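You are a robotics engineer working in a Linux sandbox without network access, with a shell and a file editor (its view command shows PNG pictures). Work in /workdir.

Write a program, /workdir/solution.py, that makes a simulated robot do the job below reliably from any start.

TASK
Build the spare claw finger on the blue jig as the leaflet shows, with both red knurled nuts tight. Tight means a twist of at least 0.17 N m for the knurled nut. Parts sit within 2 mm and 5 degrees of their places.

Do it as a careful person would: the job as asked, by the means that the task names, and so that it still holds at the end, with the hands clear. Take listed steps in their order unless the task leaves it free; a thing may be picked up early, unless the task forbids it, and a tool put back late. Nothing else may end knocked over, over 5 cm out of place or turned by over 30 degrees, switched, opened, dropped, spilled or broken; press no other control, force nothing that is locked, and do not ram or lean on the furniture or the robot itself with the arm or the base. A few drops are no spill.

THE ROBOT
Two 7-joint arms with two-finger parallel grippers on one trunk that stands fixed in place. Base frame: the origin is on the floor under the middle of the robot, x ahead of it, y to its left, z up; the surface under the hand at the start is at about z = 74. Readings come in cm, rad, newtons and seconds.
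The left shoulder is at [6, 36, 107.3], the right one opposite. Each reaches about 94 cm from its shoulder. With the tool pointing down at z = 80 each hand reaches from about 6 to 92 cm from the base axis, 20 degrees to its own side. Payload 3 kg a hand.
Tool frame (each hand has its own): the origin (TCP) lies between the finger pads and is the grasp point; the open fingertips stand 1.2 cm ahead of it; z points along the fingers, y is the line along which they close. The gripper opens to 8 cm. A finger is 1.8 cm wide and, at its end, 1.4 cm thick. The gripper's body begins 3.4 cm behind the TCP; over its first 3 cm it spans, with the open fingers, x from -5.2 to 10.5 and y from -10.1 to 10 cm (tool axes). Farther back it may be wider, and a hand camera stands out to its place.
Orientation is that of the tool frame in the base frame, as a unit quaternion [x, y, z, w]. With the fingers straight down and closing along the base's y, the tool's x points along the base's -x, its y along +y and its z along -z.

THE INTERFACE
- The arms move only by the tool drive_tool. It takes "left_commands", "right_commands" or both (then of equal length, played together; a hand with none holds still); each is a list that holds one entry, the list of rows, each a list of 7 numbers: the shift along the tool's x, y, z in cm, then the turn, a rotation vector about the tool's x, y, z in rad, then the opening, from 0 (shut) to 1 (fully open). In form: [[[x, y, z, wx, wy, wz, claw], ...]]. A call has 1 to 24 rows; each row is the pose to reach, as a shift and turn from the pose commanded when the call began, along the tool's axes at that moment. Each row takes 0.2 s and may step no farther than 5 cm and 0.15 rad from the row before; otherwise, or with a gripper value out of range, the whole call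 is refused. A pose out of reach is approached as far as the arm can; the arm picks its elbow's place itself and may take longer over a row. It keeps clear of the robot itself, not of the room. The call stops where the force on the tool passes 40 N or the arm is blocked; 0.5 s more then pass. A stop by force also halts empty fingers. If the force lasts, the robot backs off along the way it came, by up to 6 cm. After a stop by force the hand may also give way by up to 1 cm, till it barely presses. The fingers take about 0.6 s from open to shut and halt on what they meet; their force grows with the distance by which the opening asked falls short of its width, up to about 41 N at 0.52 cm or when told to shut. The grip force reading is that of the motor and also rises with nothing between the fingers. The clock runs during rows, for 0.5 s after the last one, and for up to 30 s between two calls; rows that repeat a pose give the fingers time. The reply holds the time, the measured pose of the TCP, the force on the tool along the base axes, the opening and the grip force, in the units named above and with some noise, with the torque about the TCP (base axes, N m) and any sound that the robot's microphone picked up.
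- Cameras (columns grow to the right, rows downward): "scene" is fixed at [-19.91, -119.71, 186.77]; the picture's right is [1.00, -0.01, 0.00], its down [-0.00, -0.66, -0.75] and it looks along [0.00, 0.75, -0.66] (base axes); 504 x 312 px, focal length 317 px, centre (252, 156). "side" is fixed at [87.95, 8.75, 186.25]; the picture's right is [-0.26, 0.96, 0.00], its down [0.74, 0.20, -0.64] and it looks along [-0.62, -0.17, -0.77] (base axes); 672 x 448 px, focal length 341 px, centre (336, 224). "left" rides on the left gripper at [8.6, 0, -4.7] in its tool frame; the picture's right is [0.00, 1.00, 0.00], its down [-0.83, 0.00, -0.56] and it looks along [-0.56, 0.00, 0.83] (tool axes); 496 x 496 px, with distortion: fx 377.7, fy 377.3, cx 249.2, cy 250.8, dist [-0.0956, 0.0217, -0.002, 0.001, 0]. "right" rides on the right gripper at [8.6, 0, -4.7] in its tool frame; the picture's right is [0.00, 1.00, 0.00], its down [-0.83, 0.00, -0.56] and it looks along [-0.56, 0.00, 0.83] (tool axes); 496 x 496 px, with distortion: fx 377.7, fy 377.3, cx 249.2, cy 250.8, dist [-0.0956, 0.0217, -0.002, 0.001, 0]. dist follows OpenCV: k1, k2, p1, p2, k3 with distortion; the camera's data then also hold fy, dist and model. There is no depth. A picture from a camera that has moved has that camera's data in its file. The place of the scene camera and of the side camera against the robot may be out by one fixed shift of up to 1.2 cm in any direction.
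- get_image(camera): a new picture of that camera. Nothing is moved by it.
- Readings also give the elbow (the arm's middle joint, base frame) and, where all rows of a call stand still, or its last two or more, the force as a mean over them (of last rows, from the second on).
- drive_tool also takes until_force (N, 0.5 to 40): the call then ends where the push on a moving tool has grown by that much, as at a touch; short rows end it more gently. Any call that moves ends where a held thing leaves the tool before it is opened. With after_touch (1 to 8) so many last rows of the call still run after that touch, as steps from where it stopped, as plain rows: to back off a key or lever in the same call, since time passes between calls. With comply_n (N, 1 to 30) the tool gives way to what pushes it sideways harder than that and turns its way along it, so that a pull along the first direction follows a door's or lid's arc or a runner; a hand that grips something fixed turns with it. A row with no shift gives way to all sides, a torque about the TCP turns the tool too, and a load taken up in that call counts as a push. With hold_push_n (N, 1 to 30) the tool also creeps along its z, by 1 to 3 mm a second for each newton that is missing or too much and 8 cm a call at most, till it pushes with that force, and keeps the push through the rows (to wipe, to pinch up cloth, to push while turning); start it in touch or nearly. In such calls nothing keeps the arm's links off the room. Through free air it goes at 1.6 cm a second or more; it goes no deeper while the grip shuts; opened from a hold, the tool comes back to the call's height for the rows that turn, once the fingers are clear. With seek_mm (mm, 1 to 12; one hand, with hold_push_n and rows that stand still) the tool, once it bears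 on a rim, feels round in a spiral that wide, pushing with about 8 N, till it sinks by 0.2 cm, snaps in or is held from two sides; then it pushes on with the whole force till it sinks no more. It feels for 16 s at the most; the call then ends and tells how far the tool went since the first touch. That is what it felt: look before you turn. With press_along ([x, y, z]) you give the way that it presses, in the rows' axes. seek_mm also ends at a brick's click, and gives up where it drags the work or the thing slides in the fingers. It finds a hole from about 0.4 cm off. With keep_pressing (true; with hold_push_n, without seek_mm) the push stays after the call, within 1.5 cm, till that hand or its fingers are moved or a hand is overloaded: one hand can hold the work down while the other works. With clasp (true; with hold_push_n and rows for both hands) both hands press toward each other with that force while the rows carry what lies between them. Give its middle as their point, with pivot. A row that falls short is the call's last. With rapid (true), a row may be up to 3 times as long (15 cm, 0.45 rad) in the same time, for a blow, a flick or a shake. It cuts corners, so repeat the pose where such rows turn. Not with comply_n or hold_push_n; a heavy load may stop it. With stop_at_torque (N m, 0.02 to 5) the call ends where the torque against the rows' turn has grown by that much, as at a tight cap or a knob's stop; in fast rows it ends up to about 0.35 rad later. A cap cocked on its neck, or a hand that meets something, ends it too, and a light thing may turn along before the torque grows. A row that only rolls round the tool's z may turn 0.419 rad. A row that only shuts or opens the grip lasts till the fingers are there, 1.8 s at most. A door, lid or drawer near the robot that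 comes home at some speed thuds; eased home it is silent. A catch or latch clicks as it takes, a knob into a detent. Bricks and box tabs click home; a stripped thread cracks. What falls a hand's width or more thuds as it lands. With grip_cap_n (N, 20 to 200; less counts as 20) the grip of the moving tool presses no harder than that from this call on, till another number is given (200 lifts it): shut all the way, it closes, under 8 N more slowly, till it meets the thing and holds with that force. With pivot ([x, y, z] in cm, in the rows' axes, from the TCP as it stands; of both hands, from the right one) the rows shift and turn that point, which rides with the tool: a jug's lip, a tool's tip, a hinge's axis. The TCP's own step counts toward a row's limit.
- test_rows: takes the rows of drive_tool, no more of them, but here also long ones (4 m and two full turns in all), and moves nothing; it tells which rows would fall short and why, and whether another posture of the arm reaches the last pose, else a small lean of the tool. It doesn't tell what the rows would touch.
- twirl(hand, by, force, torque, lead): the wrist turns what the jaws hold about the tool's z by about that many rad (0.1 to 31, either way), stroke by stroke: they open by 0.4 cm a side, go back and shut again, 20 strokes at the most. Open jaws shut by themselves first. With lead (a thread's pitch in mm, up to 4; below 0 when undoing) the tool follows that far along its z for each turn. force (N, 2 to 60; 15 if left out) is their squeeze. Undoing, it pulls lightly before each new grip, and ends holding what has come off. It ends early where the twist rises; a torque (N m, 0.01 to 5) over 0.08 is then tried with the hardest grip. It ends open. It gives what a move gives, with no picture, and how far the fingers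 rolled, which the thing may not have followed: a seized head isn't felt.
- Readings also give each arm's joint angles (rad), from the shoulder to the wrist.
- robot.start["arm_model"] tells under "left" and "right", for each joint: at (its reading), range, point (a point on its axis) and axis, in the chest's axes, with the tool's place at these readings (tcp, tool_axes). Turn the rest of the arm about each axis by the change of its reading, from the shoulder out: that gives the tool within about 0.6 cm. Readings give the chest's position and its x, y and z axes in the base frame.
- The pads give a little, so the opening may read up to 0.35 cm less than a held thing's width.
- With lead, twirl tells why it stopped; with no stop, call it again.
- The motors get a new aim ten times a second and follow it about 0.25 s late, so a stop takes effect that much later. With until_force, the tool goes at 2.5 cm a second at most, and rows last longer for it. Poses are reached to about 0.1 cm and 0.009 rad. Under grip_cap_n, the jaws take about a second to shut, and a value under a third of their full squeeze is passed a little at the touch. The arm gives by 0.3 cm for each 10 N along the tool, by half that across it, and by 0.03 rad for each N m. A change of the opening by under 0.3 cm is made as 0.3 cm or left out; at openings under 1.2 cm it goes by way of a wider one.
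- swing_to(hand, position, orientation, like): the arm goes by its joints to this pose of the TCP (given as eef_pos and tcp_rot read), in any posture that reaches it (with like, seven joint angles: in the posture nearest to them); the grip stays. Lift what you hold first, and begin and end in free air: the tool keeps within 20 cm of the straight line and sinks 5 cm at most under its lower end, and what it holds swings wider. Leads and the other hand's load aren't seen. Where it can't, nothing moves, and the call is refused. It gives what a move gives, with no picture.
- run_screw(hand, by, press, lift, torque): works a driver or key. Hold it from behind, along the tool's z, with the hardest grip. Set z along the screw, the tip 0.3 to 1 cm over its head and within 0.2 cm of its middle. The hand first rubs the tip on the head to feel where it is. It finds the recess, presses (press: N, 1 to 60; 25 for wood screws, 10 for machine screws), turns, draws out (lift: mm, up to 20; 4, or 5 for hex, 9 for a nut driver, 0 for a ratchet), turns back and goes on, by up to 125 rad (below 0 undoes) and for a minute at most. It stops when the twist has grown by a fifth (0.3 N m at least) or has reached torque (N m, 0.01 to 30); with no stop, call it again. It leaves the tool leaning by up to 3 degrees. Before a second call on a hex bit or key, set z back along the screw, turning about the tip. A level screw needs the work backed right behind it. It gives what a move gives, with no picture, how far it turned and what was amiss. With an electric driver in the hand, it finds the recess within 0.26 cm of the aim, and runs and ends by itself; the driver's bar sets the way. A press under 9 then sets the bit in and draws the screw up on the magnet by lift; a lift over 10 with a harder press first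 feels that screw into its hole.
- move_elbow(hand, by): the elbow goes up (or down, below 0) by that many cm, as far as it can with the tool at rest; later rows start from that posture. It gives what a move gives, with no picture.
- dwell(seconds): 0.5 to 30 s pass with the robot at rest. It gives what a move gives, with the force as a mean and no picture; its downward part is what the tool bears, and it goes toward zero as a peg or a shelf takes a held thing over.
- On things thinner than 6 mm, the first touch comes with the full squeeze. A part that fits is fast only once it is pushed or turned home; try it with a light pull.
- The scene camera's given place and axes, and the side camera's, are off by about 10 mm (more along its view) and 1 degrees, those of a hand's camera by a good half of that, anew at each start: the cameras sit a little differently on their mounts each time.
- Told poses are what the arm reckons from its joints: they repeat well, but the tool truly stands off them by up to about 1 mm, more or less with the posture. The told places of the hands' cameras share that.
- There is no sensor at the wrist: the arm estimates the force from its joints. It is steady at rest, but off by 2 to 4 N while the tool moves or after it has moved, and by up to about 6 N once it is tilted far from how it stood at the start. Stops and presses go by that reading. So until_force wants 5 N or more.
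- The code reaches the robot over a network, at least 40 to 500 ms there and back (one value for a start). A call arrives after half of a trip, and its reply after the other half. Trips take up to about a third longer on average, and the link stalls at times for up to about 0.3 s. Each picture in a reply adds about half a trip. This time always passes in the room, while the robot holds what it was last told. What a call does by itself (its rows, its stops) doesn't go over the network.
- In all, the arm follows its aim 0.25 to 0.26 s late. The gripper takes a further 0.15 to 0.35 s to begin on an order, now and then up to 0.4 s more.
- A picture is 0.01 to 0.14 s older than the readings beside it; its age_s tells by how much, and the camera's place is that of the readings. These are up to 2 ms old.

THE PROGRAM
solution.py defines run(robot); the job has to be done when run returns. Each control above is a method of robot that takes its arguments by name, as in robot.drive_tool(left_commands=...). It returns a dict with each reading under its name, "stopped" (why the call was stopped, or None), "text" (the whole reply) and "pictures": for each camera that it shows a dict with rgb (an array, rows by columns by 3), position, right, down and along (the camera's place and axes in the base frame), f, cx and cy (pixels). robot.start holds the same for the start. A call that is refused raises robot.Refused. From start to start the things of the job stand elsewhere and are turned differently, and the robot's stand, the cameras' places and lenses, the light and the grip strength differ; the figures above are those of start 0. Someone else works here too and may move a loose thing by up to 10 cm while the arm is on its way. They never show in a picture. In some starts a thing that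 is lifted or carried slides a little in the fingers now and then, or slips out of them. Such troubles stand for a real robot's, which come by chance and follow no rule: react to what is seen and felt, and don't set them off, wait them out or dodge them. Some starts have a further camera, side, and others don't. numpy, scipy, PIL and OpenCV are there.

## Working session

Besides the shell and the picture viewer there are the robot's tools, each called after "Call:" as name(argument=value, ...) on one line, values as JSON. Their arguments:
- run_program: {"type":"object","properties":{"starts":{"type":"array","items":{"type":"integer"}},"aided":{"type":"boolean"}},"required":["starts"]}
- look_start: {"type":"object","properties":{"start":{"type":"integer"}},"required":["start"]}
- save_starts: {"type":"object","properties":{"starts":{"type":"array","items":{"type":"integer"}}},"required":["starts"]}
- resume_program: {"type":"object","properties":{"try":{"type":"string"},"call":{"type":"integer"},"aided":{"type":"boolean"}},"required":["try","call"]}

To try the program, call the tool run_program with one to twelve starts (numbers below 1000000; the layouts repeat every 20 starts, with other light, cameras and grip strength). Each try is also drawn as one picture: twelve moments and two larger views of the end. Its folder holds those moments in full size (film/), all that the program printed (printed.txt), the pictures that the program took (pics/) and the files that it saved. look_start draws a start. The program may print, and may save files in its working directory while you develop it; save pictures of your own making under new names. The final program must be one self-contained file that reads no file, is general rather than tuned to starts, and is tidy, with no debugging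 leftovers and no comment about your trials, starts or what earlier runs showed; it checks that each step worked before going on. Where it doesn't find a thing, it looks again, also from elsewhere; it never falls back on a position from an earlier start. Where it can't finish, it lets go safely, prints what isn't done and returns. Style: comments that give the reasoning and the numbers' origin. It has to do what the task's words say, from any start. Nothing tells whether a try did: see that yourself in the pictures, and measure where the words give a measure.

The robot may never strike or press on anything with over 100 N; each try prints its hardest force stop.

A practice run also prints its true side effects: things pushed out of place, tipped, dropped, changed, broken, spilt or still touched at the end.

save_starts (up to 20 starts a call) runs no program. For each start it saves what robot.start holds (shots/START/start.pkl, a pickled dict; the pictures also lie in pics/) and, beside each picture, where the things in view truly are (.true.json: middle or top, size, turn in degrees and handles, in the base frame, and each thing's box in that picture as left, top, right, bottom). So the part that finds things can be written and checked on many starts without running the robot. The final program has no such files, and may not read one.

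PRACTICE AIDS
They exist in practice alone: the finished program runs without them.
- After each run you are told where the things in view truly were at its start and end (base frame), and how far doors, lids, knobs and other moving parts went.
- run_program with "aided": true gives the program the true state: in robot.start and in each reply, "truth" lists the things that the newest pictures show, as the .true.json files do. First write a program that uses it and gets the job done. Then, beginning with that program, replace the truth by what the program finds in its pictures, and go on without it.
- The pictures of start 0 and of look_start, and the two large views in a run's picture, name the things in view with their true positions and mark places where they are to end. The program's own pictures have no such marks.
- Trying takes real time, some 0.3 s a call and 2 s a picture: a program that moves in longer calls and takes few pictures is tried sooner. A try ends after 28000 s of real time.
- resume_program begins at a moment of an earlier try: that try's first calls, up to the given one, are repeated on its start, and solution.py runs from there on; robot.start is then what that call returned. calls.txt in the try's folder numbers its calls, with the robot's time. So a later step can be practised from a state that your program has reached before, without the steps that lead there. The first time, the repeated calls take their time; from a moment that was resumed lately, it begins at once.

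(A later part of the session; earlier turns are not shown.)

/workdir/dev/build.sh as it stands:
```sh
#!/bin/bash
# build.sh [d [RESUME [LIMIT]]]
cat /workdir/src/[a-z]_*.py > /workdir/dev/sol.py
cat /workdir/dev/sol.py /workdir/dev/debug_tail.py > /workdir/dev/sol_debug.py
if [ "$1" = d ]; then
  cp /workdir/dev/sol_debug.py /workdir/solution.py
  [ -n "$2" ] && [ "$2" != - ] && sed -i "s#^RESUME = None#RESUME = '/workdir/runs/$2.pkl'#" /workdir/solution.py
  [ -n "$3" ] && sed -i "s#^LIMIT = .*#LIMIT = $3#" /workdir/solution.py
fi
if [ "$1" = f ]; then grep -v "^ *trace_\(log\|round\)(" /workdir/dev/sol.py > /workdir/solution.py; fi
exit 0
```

```bash
cd /workdir/dev; ./build.sh f; python lint.py; awk 'length>120' ../solution.py; mkdir -p ../src_046; cp ../src/*.py ../src_046/; cp ../solution.py ../src_046/solution_046.txt; md5sum ../solution.py; diff ../src_038/solution_038.txt ../solution.py; grep -c "trace_" ../solution.py
```

```text
a79a42fdbccdca9c0a3281cc00d5c1c2  ../solution.py
97a98,102
> def shifted(pose, step, frame):
>     """The pose after a shift and a turn that are given in the axes `frame`."""
>     return pose[0] + frame @ step[:3], turn(frame @ step[3:6]) @ pose[1]
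> 
> 
298a304,309
> def pale_map(view):
>     """Unlike the plate's own map, it also shows a plate where that mirrors the dark hand over it."""
>     red, _, blue = cv2.GaussianBlur(view.rgb, (0, 0), 0.6).transpose(2, 0, 1) + 6
>     return ramp(blue / red, 0.45, 0.9) * ramp(blue / red, 1.5, 1.2)
> 
> 
310c321
<         "rightward": slope_map(1, 0), "downward": slope_map(0, 1),
---
>         "pale": pale_map, "rightward": slope_map(1, 0), "downward": slope_map(0, 1),
441a453,454
>     if not views:
>         return None
493a507,532
> def stands_out(view, pose):
>     """The share of a plate's visible outline that is paler just inside than just outside."""
>     points, normals = rim(PLATE, -0.06)
>     inner, outer = (view.project(placed(pose, points + by * normals)) for by in (-0.08, 0.08))
>     shown = sample(view["clear"], inner, 0) * sample(view["clear"], outer, 0) > 0.99
>     return np.sum(shown & (sample(view["pale"], inner) - sample(view["pale"], outer) > 0.1)) / (shown.sum() + 3)
> 
> 
> def fit_held_plate(view, pose):
>     """(score, pose) of a plate in the fingers that was gripped at this pose.
> 
>     It may have slid along its bar or down the pads, or swung about them; such a pose has to suit clearly better.
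>     Any other change, and one under 2.5 mm and 2.3 degrees, may be the picture's error and counts by half.
>     """
>     fits, frame = [], view.tool[1]
>     for along, down, swing in product((0, -0.8, 0.8, -1.6, 1.6, -2.4, 2.4), (0, 0.7), (0, -0.2, 0.2)):
>         start = shifted(pose, np.array([along, 0, down, 0, swing, 0]), frame)
>         share, now = fit_plate([view], start, (0.2, 0.4, 0.1, 0.03, 0.01, 0.02), (30, 15, 8, 4, 2))
>         handicap = 0.1 * bool(along or down or swing) + 0.03 * (bool(down) + bool(swing))
>         fits.append(((share + stands_out(view, now)) / 2 - handicap, now))
>     score, now = max(fits, key=lambda fit: fit[0])
>     step = np.r_[(now[0] - pose[0]) @ frame, turn_vector(now[1] @ pose[1].T) @ frame]
>     slid = np.linalg.norm(step[[0, 2]]) > 0.25 or abs(step[4]) > 0.04
>     return score, shifted(pose, step * ((1, 0.5, 1, 0.5, 1, 0.5) if slid else 0.5), frame)
> 
> 
606,610d644
< def shifted(pose, step, frame):
<     """The pose after a shift and a turn that are given in the axes `frame`."""
<     return pose[0] + frame @ step[:3], turn(frame @ step[3:6]) @ pose[1]
< 
< 
789c823
<         return (self.at(points, 4.2) < TABLE + 9) & (ahead > -25.5) & (abs(aside) < 44)
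---
>         return (self.at(points, 5.0) < TABLE + 9) & (ahead > -25.5) & (abs(aside) < 44)
825c859,860
<         rise = np.minimum(foot * 1.0 + 1.5 * cv2.distanceTransform(foot, cv2.DIST_L2, 3), 30)
---
>         # The leaflet, the steepest of such things, rises by 1 cm for each cell of its depth, and is 27 high.
>         rise = np.minimum(foot + 1.1 * np.cumsum(foot, 0), 30)
970c1005
<         self.bias = None  # how far off the other arm this one reckons places near the jig
---
>         self.bias, self.skew = None, 0.0  # by what shift and yaw it reckons the jig off the right arm
1261a1297
> SEARCHES = (0.13, 0.22, 0.3)  # how widely a part that has missed its hole is rubbed round, try by try
1287c1323
<         self.pulls = Counter()  # how often a step's nut has been pulled at
---
>         self.tries = Counter()  # how often a step's plate has been lowered, or its nut pulled at
1291a1328,1330
>     def jig_for(self, arm):
>         return self.jig[0] + arm.bias, self.jig[1] @ yawed(arm.skew)
> 
1294c1333,1334
<         return placed(self.jig, STEPS[step][1]) + (arm.bias if arm else 0), self.jig[1]
---
>         jig = self.jig_for(arm or self.right)
>         return placed(jig, STEPS[step][1]), jig[1]
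1375c1415
<             self.left.bias = self.jig[0] - jig[0]
---
>             self.left.bias, self.left.skew = self.jig[0] - jig[0], turn_vector(jig[1].T @ self.jig[1])[2]
1382,1383c1422,1423
<         """The jig lies loose, so a push may slide it. A shift within the error of measuring counts by a third."""
<         before = self.jig[0] + arm.bias, self.jig[1]
---
>         """The jig lies loose, so a push may slide it. A shift within the error of a close view counts by a third."""
>         before = self.jig_for(arm)
1389c1429
<         self.jig = nudged(self.jig, step * (1 if slid else 0.3))
---
>         self.jig = nudged(self.jig, step * (1 if slid or arm is self.left else 0.3))
1448a1489,1496
>     def plate_views(self, step):
>         """Pictures of a plate's place that show the whole jig."""
>         spots = [viewpoint(self.seat(step)[0], np.radians(yaw), 21) for yaw in (-90, -20)]
>         views = self.views_from(self.use(self.left), spots)
>         if not views:
>             raise Setback("the left hand cannot get over the jig")
>         return views
> 
1473,1477c1521
<         if kind == "plate":
<             views = self.views_from(arm, [viewpoint(self.seat(step)[0], arm.sign * np.radians(yaw), 21)
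<                                           for yaw in (-90, -20)])
<         else:
<             views = self.close_views(self.seat(step)[0], 2)
---
>         views = self.plate_views(step) if kind == "plate" else self.close_views(self.seat(step)[0], 2)
1514a1559,1561
>         # From behind the jig the way into the open leads round the end on this hand's side.
>         ahead, aside, _ = (tops[0] - self.jig[0]) * (1, arm.sign, 1)
>         goal, pull = ((9, 22 * arm.sign, 0), 0.3) if ahead > 4.5 and -11 < aside < 15 else (FREE_AREA, 0.1)
1521c1568
<                     + 0.1 * np.linalg.norm(end - self.jig[0] - FREE_AREA) + self.dice.uniform(0, 0.4))
---
>                     + pull * np.linalg.norm(end - self.jig[0] - goal) + self.dice.uniform(0, 0.4))
1526,1527c1573,1575
<         for top, way, yaw in product(tops, ways, self.dice.permutation(ANGLES)):
<             axes = arm.leaning(top) @ upright_tool(yaw)
---
>         # A slight pitch lifts the camera's stalk over the bolts' tips.
>         for top, way, pitch, yaw in product(tops, ways, (0, 0.15, 0.3), self.dice.permutation(ANGLES)):
>             axes = arm.leaning(top) @ upright_tool(yaw, pitch)
1586c1634
<             score, now = fit_plate([view], pose, (0.2, 0.4, 0.1, 0.03, 0.01, 0.02), (30, 15, 8, 4, 2))
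---
>             score, now = fit_held_plate(view, pose)
1718c1766
<         for search in (0.13, 0.22, 0.3):
---
>         for search in SEARCHES:
1758c1806
<         self.pulls[step] += 1
---
>         self.tries[step] += 1
1852a1901,1902
>         # The right hand's close views show only an end of the jig, and its turn to no better than a degree.
>         self.follow_jig(arm, self.plate_views(step))
1857c1907
<         for search in (0.13, 0.22, 0.3):
---
>         for _ in SEARCHES:
1862,1863c1912,1913
<             if placed(arm.held, PLATE_GRIP * (1, 1, 0))[2] > 0.6:
<                 # It hangs by the fingertips; from the rails it can be gripped deeper.
---
>             if placed(arm.held, PLATE_GRIP * (1, 1, 0))[2] > 0.6 or -arm.held[1][2, 2] < np.cos(0.12):
>                 # It hangs by the fingertips, or so aslant that the hand would lean onto a bolt; it is gripped anew.
1865a1916,1917
>             search = SEARCHES[self.tries[step] % len(SEARCHES)]
>             self.tries[step] += 1
1887c1939
<         if square and -0.35 < high < 0.2 and (kind != "nut" or step in self.tight or self.pulls[step] > 2):
---
>         if square and -0.35 < high < 0.2 and (kind != "nut" or step in self.tight or self.tries[step] > 2):
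0
```

```bash
cd /workdir; md5sum solution.py src_046/solution_046.txt; wc -l solution.py
```

```text
a79a42fdbccdca9c0a3281cc00d5c1c2  solution.py
a79a42fdbccdca9c0a3281cc00d5c1c2  src_046/solution_046.txt
2044 solution.py
```

Call:
run_program(starts=[132,133,134,135,136])

```text
start 132: the program ran to its end; ended at 1241 s after 579 calls; force stops 0; side effects: none; picture: runs/046_start132/film.png
truly, at the start (base frame, cm): hex bolt middle [47.1, -13.4, 77.1], turned 174.0 degrees; finger plate middle [45.7, 32.4, 76.3], turned -86.0 degrees; black spacer middle [64.2, -23.5, 75.0], turned 127.0 degrees; hex bolt middle [48.2, -18.3, 77.1], turned -59.0 degrees; finger plate middle [54.1, 33.0, 76.3], turned -86.0 degrees; black spacer middle [48.1, -30.6, 75.0], turned -139.0 degrees; pivot bushing middle [53.8, -7.4, 74.8], turned 103.0 degrees; grip roller middle [56.8, -21.5, 76.4], turned -174.0 degrees; knurled nut middle [42.2, -15.5, 75.8], turned 41.0 degrees; knurled nut middle [52.7, -21.4, 75.8], turned 33.0 degrees; finger jig middle [53.5, 7.0, 75.2], turned -90.0 degrees; bolt board middle [50.5, -17.5, 75.1], turned -90.0 degrees; plate board middle [50.1, 32.3, 75.0], turned -86.0 degrees; claw finger leaflet middle [84.4, 7.7, 87.3], turned -99.0 degrees; towel middle [81.2, -26.3, 76.4], its own corners [[86.3, -27.1, 74.1], [89.2, -19.0, 76.4], [85.7, -19.7, 76.6], [70.8, -32.6, 74.1]], 22% lying open
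truly, at the end (base frame, cm): hex bolt middle [54.5, 12.7, 78.0], turned 143.0 degrees; finger plate middle [53.0, 7.4, 79.0], turned -90.0 degrees; black spacer middle [54.3, -0.6, 77.8], turned 105.0 degrees; hex bolt middle [54.3, -0.6, 78.0], turned -97.0 degrees; finger plate middle [53.0, 7.4, 76.6], turned -90.0 degrees; black spacer middle [54.5, 12.7, 77.8], turned -154.0 degrees; pivot bushing middle [51.7, 15.5, 77.8], turned 30.0 degrees; grip roller middle [51.9, 0.1, 77.8], turned -33.0 degrees; knurled nut middle [54.3, -0.6, 79.9], turned 18.0 degrees; knurled nut middle [54.5, 12.7, 79.9], turned 9.0 degrees; folded team t-shirt middle [48.9, 62.7, 77.1], turned -89.0 degrees; plate board middle [50.1, 32.3, 75.0], turned -86.0 degrees; folded team t-shirt middle [49.8, 63.2, 75.0], turned -91.0 degrees; bolt board middle [50.5, -17.5, 75.1], turned -90.0 degrees; team t-shirt middle [78.5, 45.8, 76.6], its own corners (two of the hem, then the upper outer ends) [[84.0, 48.1, 74.6], [81.4, 43.5, 74.2], [77.6, 49.2, 74.1], [78.6, 31.2, 74.7]], the middle of its top edge [74.5, 42.0, 74.2], 20% lying open
Setback: the spacer has been moved
Setback: the fingers cannot get round the bushing
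The finger is built and both nuts are tight.

start 133: the program ran to its end; ended at 896 s after 459 calls; force stops 0; side effects: none; picture: runs/046_start133/film.png
truly, at the start (base frame, cm): hex bolt middle [60.2, -20.3, 76.0], turned -12.0 degrees; finger plate middle [50.6, 36.2, 76.3], turned -87.0 degrees; black spacer middle [49.0, -29.2, 75.0], turned 25.0 degrees; hex bolt middle [50.3, -20.9, 77.1], turned -131.0 degrees; finger plate middle [59.0, 36.7, 76.3], turned -87.0 degrees; black spacer middle [45.0, -28.0, 75.0], turned 6.0 degrees; pivot bushing middle [53.9, -9.9, 76.5], turned -52.0 degrees; grip roller middle [53.3, -16.0, 76.4], turned 156.0 degrees; finger jig middle [53.5, 7.0, 75.2], turned -90.0 degrees; claw finger leaflet middle [84.2, 8.1, 87.3], turned -100.0 degrees; bolt board middle [50.5, -17.5, 75.1], turned -90.0 degrees; plate board middle [55.0, 36.0, 75.0], turned -87.0 degrees; towel middle [81.2, -26.3, 76.4], its own corners [[86.3, -27.2, 74.1], [89.1, -19.0, 76.4], [85.7, -19.7, 76.6], [70.8, -32.6, 74.1]], 22% lying open; team t-shirt middle [78.5, 45.8, 76.6], its own corners (two of the hem, then the upper outer ends) [[84.0, 48.1, 74.6], [81.4, 43.4, 74.2], [77.6, 49.2, 74.1], [78.7, 31.2, 74.7]], the middle of its top edge [74.5, 42.0, 74.2], 20% lying open
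truly, at the end (base frame, cm): hex bolt middle [54.5, 12.7, 78.0], turned -38.0 degrees; finger plate middle [53.0, 7.4, 79.0], turned -90.0 degrees; black spacer middle [54.5, 12.7, 77.8], turned 98.0 degrees; hex bolt middle [54.3, -0.6, 78.0], turned -158.0 degrees; finger plate middle [53.0, 7.4, 76.6], turned -90.0 degrees; black spacer middle [54.3, -0.6, 77.8], turned 96.0 degrees; pivot bushing middle [51.7, 15.5, 77.8], turned -48.0 degrees; grip roller middle [51.9, 0.1, 77.8], turned 146.0 degrees; knurled nut middle [54.5, 12.7, 79.9], turned -171.0 degrees; knurled nut middle [54.3, -0.6, 79.9], turned 3.0 degrees; folded team t-shirt middle [49.0, 62.7, 77.1], turned -89.0 degrees; plate board middle [55.0, 36.0, 75.0], turned -87.0 degrees; folded team t-shirt middle [49.8, 63.2, 75.0], turned -91.0 degrees; bolt board middle [50.5, -17.5, 75.1], turned -90.0 degrees; team t-shirt middle [78.5, 45.8, 76.6], its own corners (two of the hem, then the upper outer ends) [[84.0, 48.1, 74.6], [81.4, 43.4, 74.2], [77.6, 49.2, 74.1], [78.7, 31.2, 74.7]], the middle of its top edge [74.5, 42.0, 74.2], 20% lying open
The finger is built and both nuts are tight.

start 134: the program ran to its end; ended at 1083 s after 499 calls; force stops 0; side effects: none; picture: runs/046_start134/film.png
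truly, at the start (base frame, cm): hex bolt middle [59.2, -8.2, 76.0], turned -78.0 degrees; finger plate middle [49.7, 34.2, 76.3], turned -69.0 degrees; hex bolt middle [51.3, -20.8, 77.1], turned -112.0 degrees; finger plate middle [57.5, 37.3, 76.3], turned -69.0 degrees; black spacer middle [58.3, -31.7, 75.0], turned 100.0 degrees; pivot bushing middle [45.1, -10.8, 76.5], turned -97.0 degrees; grip roller middle [56.2, -16.2, 76.5], turned -118.0 degrees; knurled nut middle [49.1, -13.9, 75.8], turned 91.0 degrees; knurled nut middle [47.1, -20.4, 75.8], turned -145.0 degrees; bolt board middle [52.7, -17.6, 75.1], turned -94.0 degrees; finger jig middle [53.5, 7.0, 75.2], turned -90.0 degrees; plate board middle [53.8, 35.4, 75.0], turned -69.0 degrees; claw finger leaflet middle [85.3, 7.0, 87.3], turned -96.0 degrees; towel middle [81.2, -26.3, 76.4], its own corners [[86.3, -27.2, 74.1], [89.1, -19.0, 76.4], [85.7, -19.7, 76.6], [70.8, -32.6, 74.1]], 22% lying open; team t-shirt middle [78.5, 45.8, 76.6], its own corners (two of the hem, then the upper outer ends) [[84.0, 48.1, 74.6], [81.4, 43.4, 74.2], [77.6, 49.2, 74.1], [78.7, 31.2, 74.7]], the middle of its top edge [74.5, 42.0, 74.2], 20% lying open
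truly, at the end (base frame, cm): hex bolt middle [54.5, 12.6, 78.0], turned -97.0 degrees; finger plate middle [53.0, 7.3, 79.0], turned -90.0 degrees; black spacer middle [54.3, -0.7, 77.8], turned -84.0 degrees; hex bolt middle [54.3, -0.7, 78.0], turned -96.0 degrees; finger plate middle [53.0, 7.3, 76.6], turned -90.0 degrees; black spacer middle [54.4, 12.6, 77.8], turned 98.0 degrees; pivot bushing middle [51.6, 15.4, 77.8], turned -98.0 degrees; grip roller middle [51.9, 0.0, 77.8], turned 119.0 degrees; knurled nut middle [54.5, 12.6, 79.9], turned 94.0 degrees; knurled nut middle [54.3, -0.7, 79.9], turned -151.0 degrees; folded team t-shirt middle [49.0, 62.7, 77.1], turned -89.0 degrees; plate board middle [53.8, 35.4, 75.0], turned -69.0 degrees; folded team t-shirt middle [49.8, 63.2, 75.0], turned -91.0 degrees; bolt board middle [52.7, -17.6, 75.1], turned -94.0 degrees; team t-shirt middle [78.5, 45.8, 76.6], its own corners (two of the hem, then the upper outer ends) [[84.0, 48.1, 74.6], [81.4, 43.4, 74.2], [77.6, 49.2, 74.1], [78.7, 31.2, 74.7]], the middle of its top edge [74.5, 42.0, 74.2], 20% lying open
Setback: the spacer has been moved
The finger is built and both nuts are tight.

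start 135: the program ran to its end; ended at 1131 s after 551 calls; force stops 0; side effects: none; picture: runs/046_start135/film.png
truly, at the start (base frame, cm): hex bolt middle [55.7, -7.6, 76.0], turned 6.0 degrees; finger plate middle [55.2, 33.3, 76.3], turned -94.0 degrees; black spacer middle [48.5, -29.1, 75.0], turned -106.0 degrees; hex bolt middle [51.9, -5.2, 74.4], turned -86.0 degrees; finger plate middle [63.6, 32.8, 76.3], turned -94.0 degrees; black spacer middle [48.6, -23.5, 76.1], turned 145.0 degrees; pivot bushing middle [43.8, -13.9, 74.8], turned 90.0 degrees; grip roller middle [51.5, -12.0, 76.2], turned 89.0 degrees; knurled nut middle [47.9, -19.5, 75.8], turned -72.0 degrees; knurled nut middle [58.4, -21.9, 75.8], turned -111.0 degrees; finger jig middle [58.5, 7.0, 75.2], turned -90.0 degrees; bolt board middle [55.5, -17.5, 75.1], turned -90.0 degrees; plate board middle [59.5, 32.6, 75.0], turned -94.0 degrees; claw finger leaflet middle [90.2, 6.8, 87.3], turned -79.0 degrees; towel middle [86.2, -26.3, 76.4], its own corners [[91.3, -27.1, 74.1], [94.2, -19.0, 76.4], [90.7, -19.7, 76.6], [75.8, -32.6, 74.1]], 22% lying open
truly, at the end (base frame, cm): hex bolt middle [59.3, -0.6, 78.0], turned 24.0 degrees; finger plate middle [58.0, 7.4, 79.0], turned -90.0 degrees; black spacer middle [59.5, 12.7, 77.8], turned -33.0 degrees; hex bolt middle [59.5, 12.7, 78.0], turned -31.0 degrees; finger plate middle [58.0, 7.4, 76.6], turned -90.0 degrees; black spacer middle [59.3, -0.6, 77.8], turned -169.0 degrees; pivot bushing middle [56.7, 15.5, 77.8], turned 15.0 degrees; grip roller middle [56.9, 0.1, 77.8], turned 17.0 degrees; knurled nut middle [59.3, -0.6, 79.9], turned -93.0 degrees; knurled nut middle [59.5,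 12.7, 79.9], turned -114.0 degrees; folded team t-shirt middle [53.9, 62.7, 77.1], turned -89.0 degrees; folded team t-shirt middle [54.8, 63.2, 75.0], turned -91.0 degrees; bolt board middle [55.5, -17.5, 75.1], turned -90.0 degrees; plate board middle [59.5, 32.6, 75.0], turned -94.0 degrees
The finger is built and both nuts are tight.

start 136: the program ran to its end; ended at 1307 s after 540 calls; force stops 0; side effects: none; picture: runs/046_start136/film.png
truly, at the start (base frame, cm): hex bolt middle [59.4, -14.6, 77.1], turned -117.0 degrees; finger plate middle [43.0, 31.2, 76.3], turned -88.0 degrees; black spacer middle [61.3, -28.0, 75.0], turned -94.0 degrees; hex bolt middle [57.1, -22.1, 77.1], turned 171.0 degrees; finger plate middle [51.4, 31.4, 76.3], turned -88.0 degrees; pivot bushing middle [58.2, -5.7, 74.8], turned -180.0 degrees; claw finger leaflet middle [78.1, 7.1, 87.3], turned -93.0 degrees; finger jig middle [53.5, 7.0, 75.2], turned -90.0 degrees; bolt board middle [50.5, -17.5, 75.1], turned -90.0 degrees; plate board middle [47.3, 30.9, 75.0], turned -88.0 degrees; towel middle [81.2, -26.3, 76.4], its own corners [[86.3, -27.1, 74.1], [89.2, -19.0, 76.4], [85.7, -19.7, 76.6], [70.8, -32.6, 74.1]], 22% lying open; team t-shirt middle [78.5, 45.8, 76.6], its own corners (two of the hem, then the upper outer ends) [[84.0, 48.1, 74.6], [81.4, 43.5, 74.2], [77.6, 49.2, 74.1], [78.6, 31.2, 74.7]], the middle of its top edge [74.5, 42.0, 74.2], 20% lying open
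truly, at the end (base frame, cm): hex bolt middle [54.5, 12.7, 78.0], turned -98.0 degrees; finger plate middle [53.0, 7.5, 76.6], turned -90.0 degrees; black spacer middle [54.5, 12.8, 77.8], turned -84.0 degrees; hex bolt middle [54.3, -0.6, 78.0], turned 146.0 degrees; finger plate middle [53.0, 7.4, 79.0], turned -90.0 degrees; black spacer middle [54.3, -0.6, 77.8], turned -90.0 degrees; pivot bushing middle [51.7, 15.6, 77.8], turned 44.0 degrees; grip roller middle [51.9, 0.1, 77.8], turned 159.0 degrees; knurled nut middle [54.3, -0.6, 79.9], turned -175.0 degrees; knurled nut middle [54.5, 12.7, 79.9], turned -19.0 degrees; folded team t-shirt middle [48.9, 62.7, 77.1], turned -89.0 degrees; plate board middle [47.3, 30.9, 75.0], turned -88.0 degrees; folded team t-shirt middle [49.8, 63.2, 75.0], turned -91.0 degrees; bolt board middle [50.5, -17.5, 75.1], turned -90.0 degrees; team t-shirt middle [78.5, 45.8, 76.6], its own corners (two of the hem, then the upper outer ends) [[84.0, 48.1, 74.6], [81.4, 43.5, 74.2], [77.6, 49.2, 74.1], [78.6, 31.2, 74.7]], the middle of its top edge [74.5, 42.0, 74.2], 20% lying open
Setback: the bolt does not go in
The finger is built and both nuts are tight.
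```

```bash
cd /workdir; for s in 132 133 134 135 136; do echo "== $s"; cat runs/046_start$s/printed.txt | head -30; grep -c . runs/046_start$s/calls.txt; grep -i -E "left the|slip|thud|crack" runs/046_start$s/calls.txt | head; done; md5sum solution.py
```

```text
== 132
Setback: the spacer has been moved
Setback: the fingers cannot get round the bushing
The finger is built and both nuts are tight.
579
== 133
The finger is built and both nuts are tight.
457
== 134
Setback: the spacer has been moved
The finger is built and both nuts are tight.
499
== 135
The finger is built and both nuts are tight.
551
== 136
Setback: the bolt does not go in
The finger is built and both nuts are tight.
540
a79a42fdbccdca9c0a3281cc00d5c1c2  solution.py
```

View /workdir/runs/046_start136/film.png

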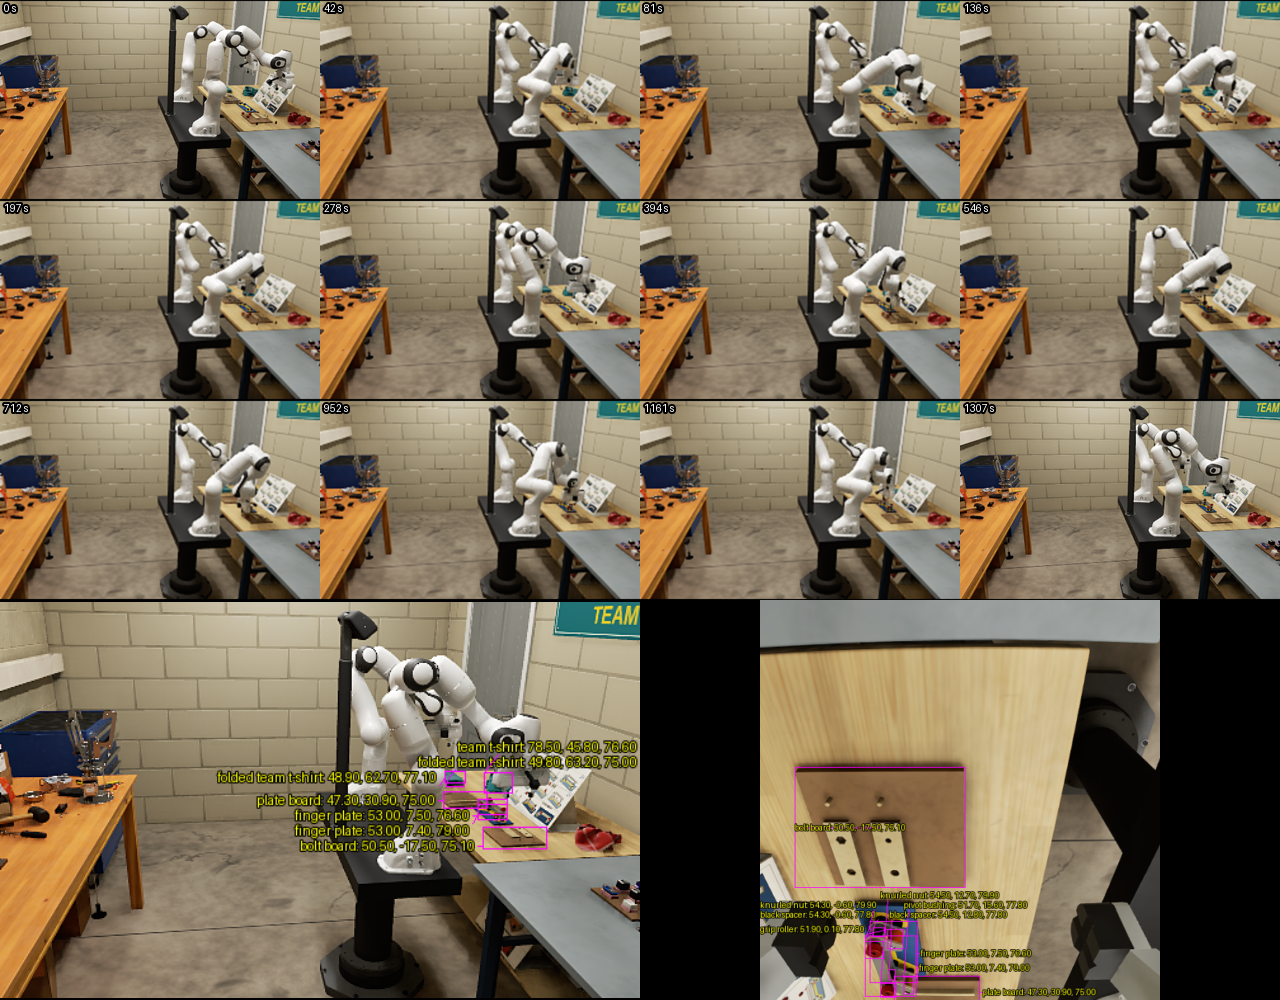

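Call:
run_program(starts=[137,138,139,140,141])

```text
start 137: the program ran to its end; ended at 911 s after 462 calls; force stops 0; side effects: none; picture: runs/047_start137/film.png
truly, at the start (base frame, cm): finger plate middle [51.6, 29.3, 76.3], turned -90.0 degrees; black spacer middle [58.7, -28.7, 76.1], turned -142.0 degrees; hex bolt middle [55.6, -12.7, 76.0], turned -133.0 degrees; finger plate middle [60.0, 29.3, 76.3], turned -90.0 degrees; black spacer middle [59.2, -33.8, 75.0], turned 144.0 degrees; pivot bushing middle [60.4, -17.1, 75.4], turned 34.0 degrees; grip roller middle [54.0, -27.6, 76.4], turned 45.0 degrees; finger jig middle [53.5, 2.0, 75.2], turned -90.0 degrees; bolt board middle [50.5, -22.5, 75.1], turned -90.0 degrees; plate board middle [55.9, 28.9, 75.0], turned -90.0 degrees; towel middle [81.2, -31.3, 76.4], its own corners [[86.4, -32.1, 74.1], [89.2, -24.0, 76.4], [85.7, -24.7, 76.6], [70.8, -37.6, 74.1]], 22% lying open; claw finger leaflet middle [86.3, 2.5, 87.3], turned -104.0 degrees
truly, at the end (base frame, cm): hex bolt middle [54.3, -5.6, 78.0], turned 82.0 degrees; finger plate middle [53.0, 2.4, 79.0], turned -90.0 degrees; black spacer middle [54.3, -5.6, 77.8], turned -143.0 degrees; hex bolt middle [54.5, 7.7, 78.0], turned -154.0 degrees; finger plate middle [53.0, 2.4, 76.6], turned -90.0 degrees; black spacer middle [54.5, 7.7, 77.8], turned -149.0 degrees; pivot bushing middle [51.7, 10.5, 77.8], turned 33.0 degrees; grip roller middle [51.9, -4.9, 77.8], turned 43.0 degrees; knurled nut middle [54.5, 7.7, 79.9], turned -26.0 degrees; knurled nut middle [54.3, -5.6, 79.9], turned -40.0 degrees; folded team t-shirt middle [48.9, 57.7, 77.1], turned -89.0 degrees; folded team t-shirt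 middle [49.8, 58.2, 75.0], turned -91.0 degrees; bolt board middle [50.5, -22.5, 75.1], turned -90.0 degrees; plate board middle [55.9, 28.9, 75.0], turned -90.0 degrees; team t-shirt middle [78.5, 40.8, 76.6], its own corners (two of the hem, then the upper outer ends) [[84.0, 43.1, 74.6], [81.4, 38.5, 74.2], [77.6, 44.2, 74.1], [78.6, 26.2, 74.7]], the middle of its top edge [74.5, 37.0, 74.2], 20% lying open
The finger is built and both nuts are tight.

start 138: the program ran to its end; ended at 964 s after 465 calls; force stops 0; side effects: none; picture: runs/047_start138/film.png
truly, at the start (base frame, cm): finger plate middle [48.7, 34.7, 76.3], turned -101.0 degrees; black spacer middle [54.6, -25.7, 76.1], turned -73.0 degrees; finger plate middle [57.0, 33.1, 76.3], turned -101.0 degrees; black spacer middle [66.2, -24.4, 75.0], turned -14.0 degrees; knurled nut middle [52.5, -22.1, 75.8], turned -30.0 degrees; towel middle [81.2, -26.3, 76.4], its own corners [[86.3, -27.1, 74.1], [89.2, -19.0, 76.4], [85.7, -19.7, 76.6], [70.8, -32.6, 74.1]], 22% lying open; bolt board middle [50.6, -17.2, 75.1], turned -91.0 degrees; claw finger leaflet middle [76.3, 7.8, 87.3], turned -91.0 degrees; finger jig middle [53.5, 7.0, 75.2], turned -90.0 degrees; plate board middle [52.9, 33.4, 75.0], turned -101.0 degrees
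truly, at the end (base frame, cm): finger plate middle [53.0, 7.4, 79.0], turned -90.0 degrees; black spacer middle [54.3, -0.6, 77.8], turned 3.0 degrees; finger plate middle [53.0, 7.4, 76.6], turned -90.0 degrees; black spacer middle [54.5, 12.7, 77.8], turned -24.0 degrees; pivot bushing middle [51.7, 15.5, 77.8], turned -77.0 degrees; grip roller middle [51.9, 0.1, 77.8], turned -93.0 degrees; knurled nut middle [54.5, 12.7, 79.9], turned -130.0 degrees; knurled nut middle [54.3, -0.6, 79.9], turned -49.0 degrees; folded team t-shirt middle [48.9, 62.7, 77.1], turned -89.0 degrees; plate board middle [52.9, 33.4, 75.0], turned -101.0 degrees; folded team t-shirt middle [49.8, 63.2, 75.0], turned -91.0 degrees; bolt board middle [50.6, -17.2, 75.1], turned -91.0 degrees; team t-shirt middle [78.5, 45.8, 76.6], its own corners (two of the hem, then the upper outer ends) [[84.0, 48.1, 74.6], [81.4, 43.5, 74.2], [77.6, 49.2, 74.1], [78.6, 31.2, 74.7]], the middle of its top edge [74.5, 42.0, 74.2], 20% lying open
The finger is built and both nuts are tight.

start 139: the program ran to its end; ended at 1060 s after 607 calls; force stops 0; side effects: none; picture: runs/047_start139/film.png
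truly, at the start (base frame, cm): finger plate middle [53.3, 39.2, 76.3], turned -69.0 degrees; black spacer middle [53.5, -23.7, 75.0], turned -112.0 degrees; hex bolt middle [63.9, -8.5, 77.1], turned -77.0 degrees; finger plate middle [61.1, 42.3, 76.3], turned -69.0 degrees; black spacer middle [57.3, -25.2, 75.0], turned -23.0 degrees; pivot bushing middle [49.7, -10.1, 76.5], turned 6.0 degrees; knurled nut middle [58.6, -13.7, 75.8], turned -113.0 degrees; knurled nut middle [65.5, -16.4, 74.9], turned 86.0 degrees; finger jig middle [58.5, 12.0, 75.2], turned -90.0 degrees; bolt board middle [55.5, -12.5, 75.1], turned -90.0 degrees; plate board middle [57.5, 40.4, 75.0], turned -69.0 degrees; towel middle [86.2, -21.3, 76.4], its own corners [[91.3, -22.2, 74.1], [94.1, -14.0, 76.4], [90.7, -14.7, 76.6], [75.8, -27.6, 74.1]], 22% lying open
truly, at the end (base frame, cm): hex bolt middle [59.3, 4.4, 78.0], turned -37.0 degrees; finger plate middle [58.0, 12.4, 79.0], turned -90.0 degrees; hex bolt middle [59.5, 17.7, 78.0], turned -97.0 degrees; finger plate middle [58.0, 12.4, 76.6], turned -90.0 degrees; black spacer middle [59.5, 17.7, 77.8], turned -20.0 degrees; pivot bushing middle [56.7, 20.5, 77.8], turned 4.0 degrees; grip roller middle [56.9, 5.1, 77.8], turned -172.0 degrees; knurled nut middle [59.3, 4.4, 79.9], turned -141.0 degrees; knurled nut middle [59.5, 17.7, 79.9], turned 75.0 degrees; folded team t-shirt middle [54.0, 67.7, 77.1], turned -89.0 degrees; plate board middle [57.5, 40.4, 75.0], turned -69.0 degrees; folded team t-shirt middle [54.8, 68.2, 75.0], turned -91.0 degrees; bolt board middle [55.5, -12.5, 75.1], turned -90.0 degrees
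Setback: the left hand did not get where it was sent (stopped in row 8 (left hand): the held thing left the tool; the commanded pose is now the measured one)
Setback: the plate has been moved
The finger is built and both nuts are tight.

start 140: the program ran to its end; ended at 1115 s after 503 calls; force stops 0; side effects: none; picture: runs/047_start140/film.png
truly, at the start (base frame, cm): finger plate middle [45.5, 21.9, 76.3], turned -77.0 degrees; black spacer middle [58.8, -39.5, 75.0], turned -78.0 degrees; hex bolt middle [59.1, -22.3, 77.1], turned -26.0 degrees; finger plate middle [53.7, 23.8, 76.3], turned -77.0 degrees; black spacer middle [45.4, -36.3, 76.1], turned 80.0 degrees; pivot bushing middle [61.9, -28.1, 74.8], turned 90.0 degrees; grip roller middle [48.2, -31.7, 76.4], turned -8.0 degrees; knurled nut middle [41.8, -23.3, 75.8], turned -43.0 degrees; knurled nut middle [49.7, -17.5, 75.1], turned -14.0 degrees; finger jig middle [53.5, -3.0, 75.2], turned -90.0 degrees; plate board middle [49.8, 22.5, 75.0], turned -77.0 degrees; bolt board middle [50.5, -27.5, 75.1], turned -90.0 degrees; claw finger leaflet middle [78.2, -2.5, 87.3], turned -78.0 degrees; towel middle [81.2, -36.3, 76.4], its own corners [[86.4, -37.1, 74.1], [89.2, -29.0, 76.4], [85.7, -29.7, 76.6], [70.8, -42.6, 74.1]], 22% lying open
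truly, at the end (base frame, cm): hex bolt middle [54.5, 2.7, 78.0], turned 83.0 degrees; finger plate middle [53.0, -2.5, 76.6], turned -90.0 degrees; black spacer middle [54.5, 2.7, 77.8], turned -23.0 degrees; hex bolt middle [54.3, -10.6, 78.0], turned -36.0 degrees; finger plate middle [53.0, -2.6, 79.0], turned -90.0 degrees; black spacer middle [54.3, -10.6, 77.8], turned 82.0 degrees; pivot bushing middle [51.7, 5.5, 77.8], turned -118.0 degrees; grip roller middle [51.9, -9.8, 77.8], turned 0.0 degrees; knurled nut middle [54.3, -10.6, 79.9], turned -72.0 degrees; knurled nut middle [54.5, 2.7, 79.9], turned 85.0 degrees; folded team t-shirt middle [48.9, 52.7, 77.1], turned -89.0 degrees; plate board middle [49.8, 22.5, 75.0], turned -77.0 degrees; folded team t-shirt middle [49.8, 53.2, 75.0], turned -91.0 degrees; bolt board middle [50.5, -27.5, 75.1], turned -90.0 degrees; team t-shirt middle [78.5, 35.8, 76.6], its own corners (two of the hem, then the upper outer ends) [[84.0, 38.1, 74.6], [81.4, 33.5, 74.2], [77.6, 39.2, 74.1], [78.6, 21.2, 74.7]], the middle of its top edge [74.5, 32.0, 74.2], 20% lying open
The finger is built and both nuts are tight.

start 141: the program ran to its end; ended at 1196 s after 585 calls; force stops 0; side effects: none; picture: runs/047_start141/film.png
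truly, at the start (base frame, cm): hex bolt middle [49.6, -8.5, 77.1], turned 0.0 degrees; finger plate middle [49.8, 33.1, 76.3], turned -72.0 degrees; black spacer middle [63.4, -28.5, 74.7], turned -164.0 degrees; hex bolt middle [55.3, -11.6, 77.1], turned 156.0 degrees; finger plate middle [57.8, 35.7, 76.3], turned -72.0 degrees; black spacer middle [48.6, -22.9, 76.1], turned 112.0 degrees; pivot bushing middle [56.8, -21.3, 76.5], turned 176.0 degrees; grip roller middle [65.9, -7.9, 75.3], turned -114.0 degrees; knurled nut middle [65.3, -16.8, 75.9], turned -84.0 degrees; knurled nut middle [46.2, -17.1, 75.0], turned 87.0 degrees; bolt board middle [56.9, -16.5, 75.1], turned -103.0 degrees; finger jig middle [58.5, 7.0, 75.2], turned -90.0 degrees; plate board middle [54.0, 34.0, 75.0], turned -72.0 degrees; claw finger leaflet middle [86.6, 6.7, 87.3], turned -99.0 degrees
truly, at the end (base frame, cm): hex bolt middle [59.5, 12.7, 78.0], turned 22.0 degrees; finger plate middle [58.0, 7.4, 79.0], turned -90.0 degrees; black spacer middle [59.5, 12.7, 77.8], turned 110.0 degrees; hex bolt middle [59.3, -0.6, 78.0], turned 143.0 degrees; finger plate middle [58.0, 7.4, 76.6], turned -90.0 degrees; black spacer middle [59.3, -0.6, 77.8], turned 106.0 degrees; pivot bushing middle [56.7, 15.5, 77.8], turned -22.0 degrees; grip roller middle [56.9, 0.1, 77.8], turned 31.0 degrees; knurled nut middle [59.3, -0.6, 79.9], turned -107.0 degrees; knurled nut middle [59.5, 12.7, 79.9], turned -8.0 degrees; folded team t-shirt middle [54.0, 62.7, 77.1], turned -89.0 degrees; plate board middle [54.0, 34.0, 75.0], turned -72.0 degrees; folded team t-shirt middle [54.8, 63.2, 75.0], turned -91.0 degrees; bolt board middle [56.9, -16.5, 75.1], turned -103.0 degrees
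Setback: the right hand did not get where it was sent (stopped in row 4 (right hand): the held thing left the tool; the commanded pose is now the measured one)
The finger is built and both nuts are tight.
```

```bash
cd /workdir; for s in 138 139; do echo "== $s"; ls runs/047_start$s; ls runs/047_start$s/film | tail -5; ls runs/047_start$s/pics | grep png | tail -12; tail -5 runs/047_start$s/calls.txt | cut -c1-200; done; md5sum solution.py
```

```text
== 138
calls.txt
film
film.png
pics
printed.txt
solution.py
07_336s.png
08_420s.png
09_672s.png
10_833s.png
11_964s.png
427_right.png
431_right.png
434_right.png
442_right.png
456_left.png
466_right.png
469_right.png
472_right.png
475_right.png
486_right.png
511_right.png
514_right.png
460 955.9 s test_rows
461 959.6 s drive_tool
462 959.7 s get_image
463 960.3 s test_rows
464 964.1 s drive_tool
== 139
calls.txt
film
film.png
pics
printed.txt
solution.py
07_439s.png
08_605s.png
09_777s.png
10_935s.png
11_1060s.png
584_right.png
587_right.png
590_right.png
594_right.png
602_right.png
610_right.png
613_right.png
616_right.png
620_right.png
627_right.png
658_right.png
661_right.png
603 1052.4 s test_rows
604 1055.7 s drive_tool
605 1055.7 s get_image
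606 1056.1 s test_rows
607 1059.7 s drive_tool
a79a42fdbccdca9c0a3281cc00d5c1c2  solution.py
```

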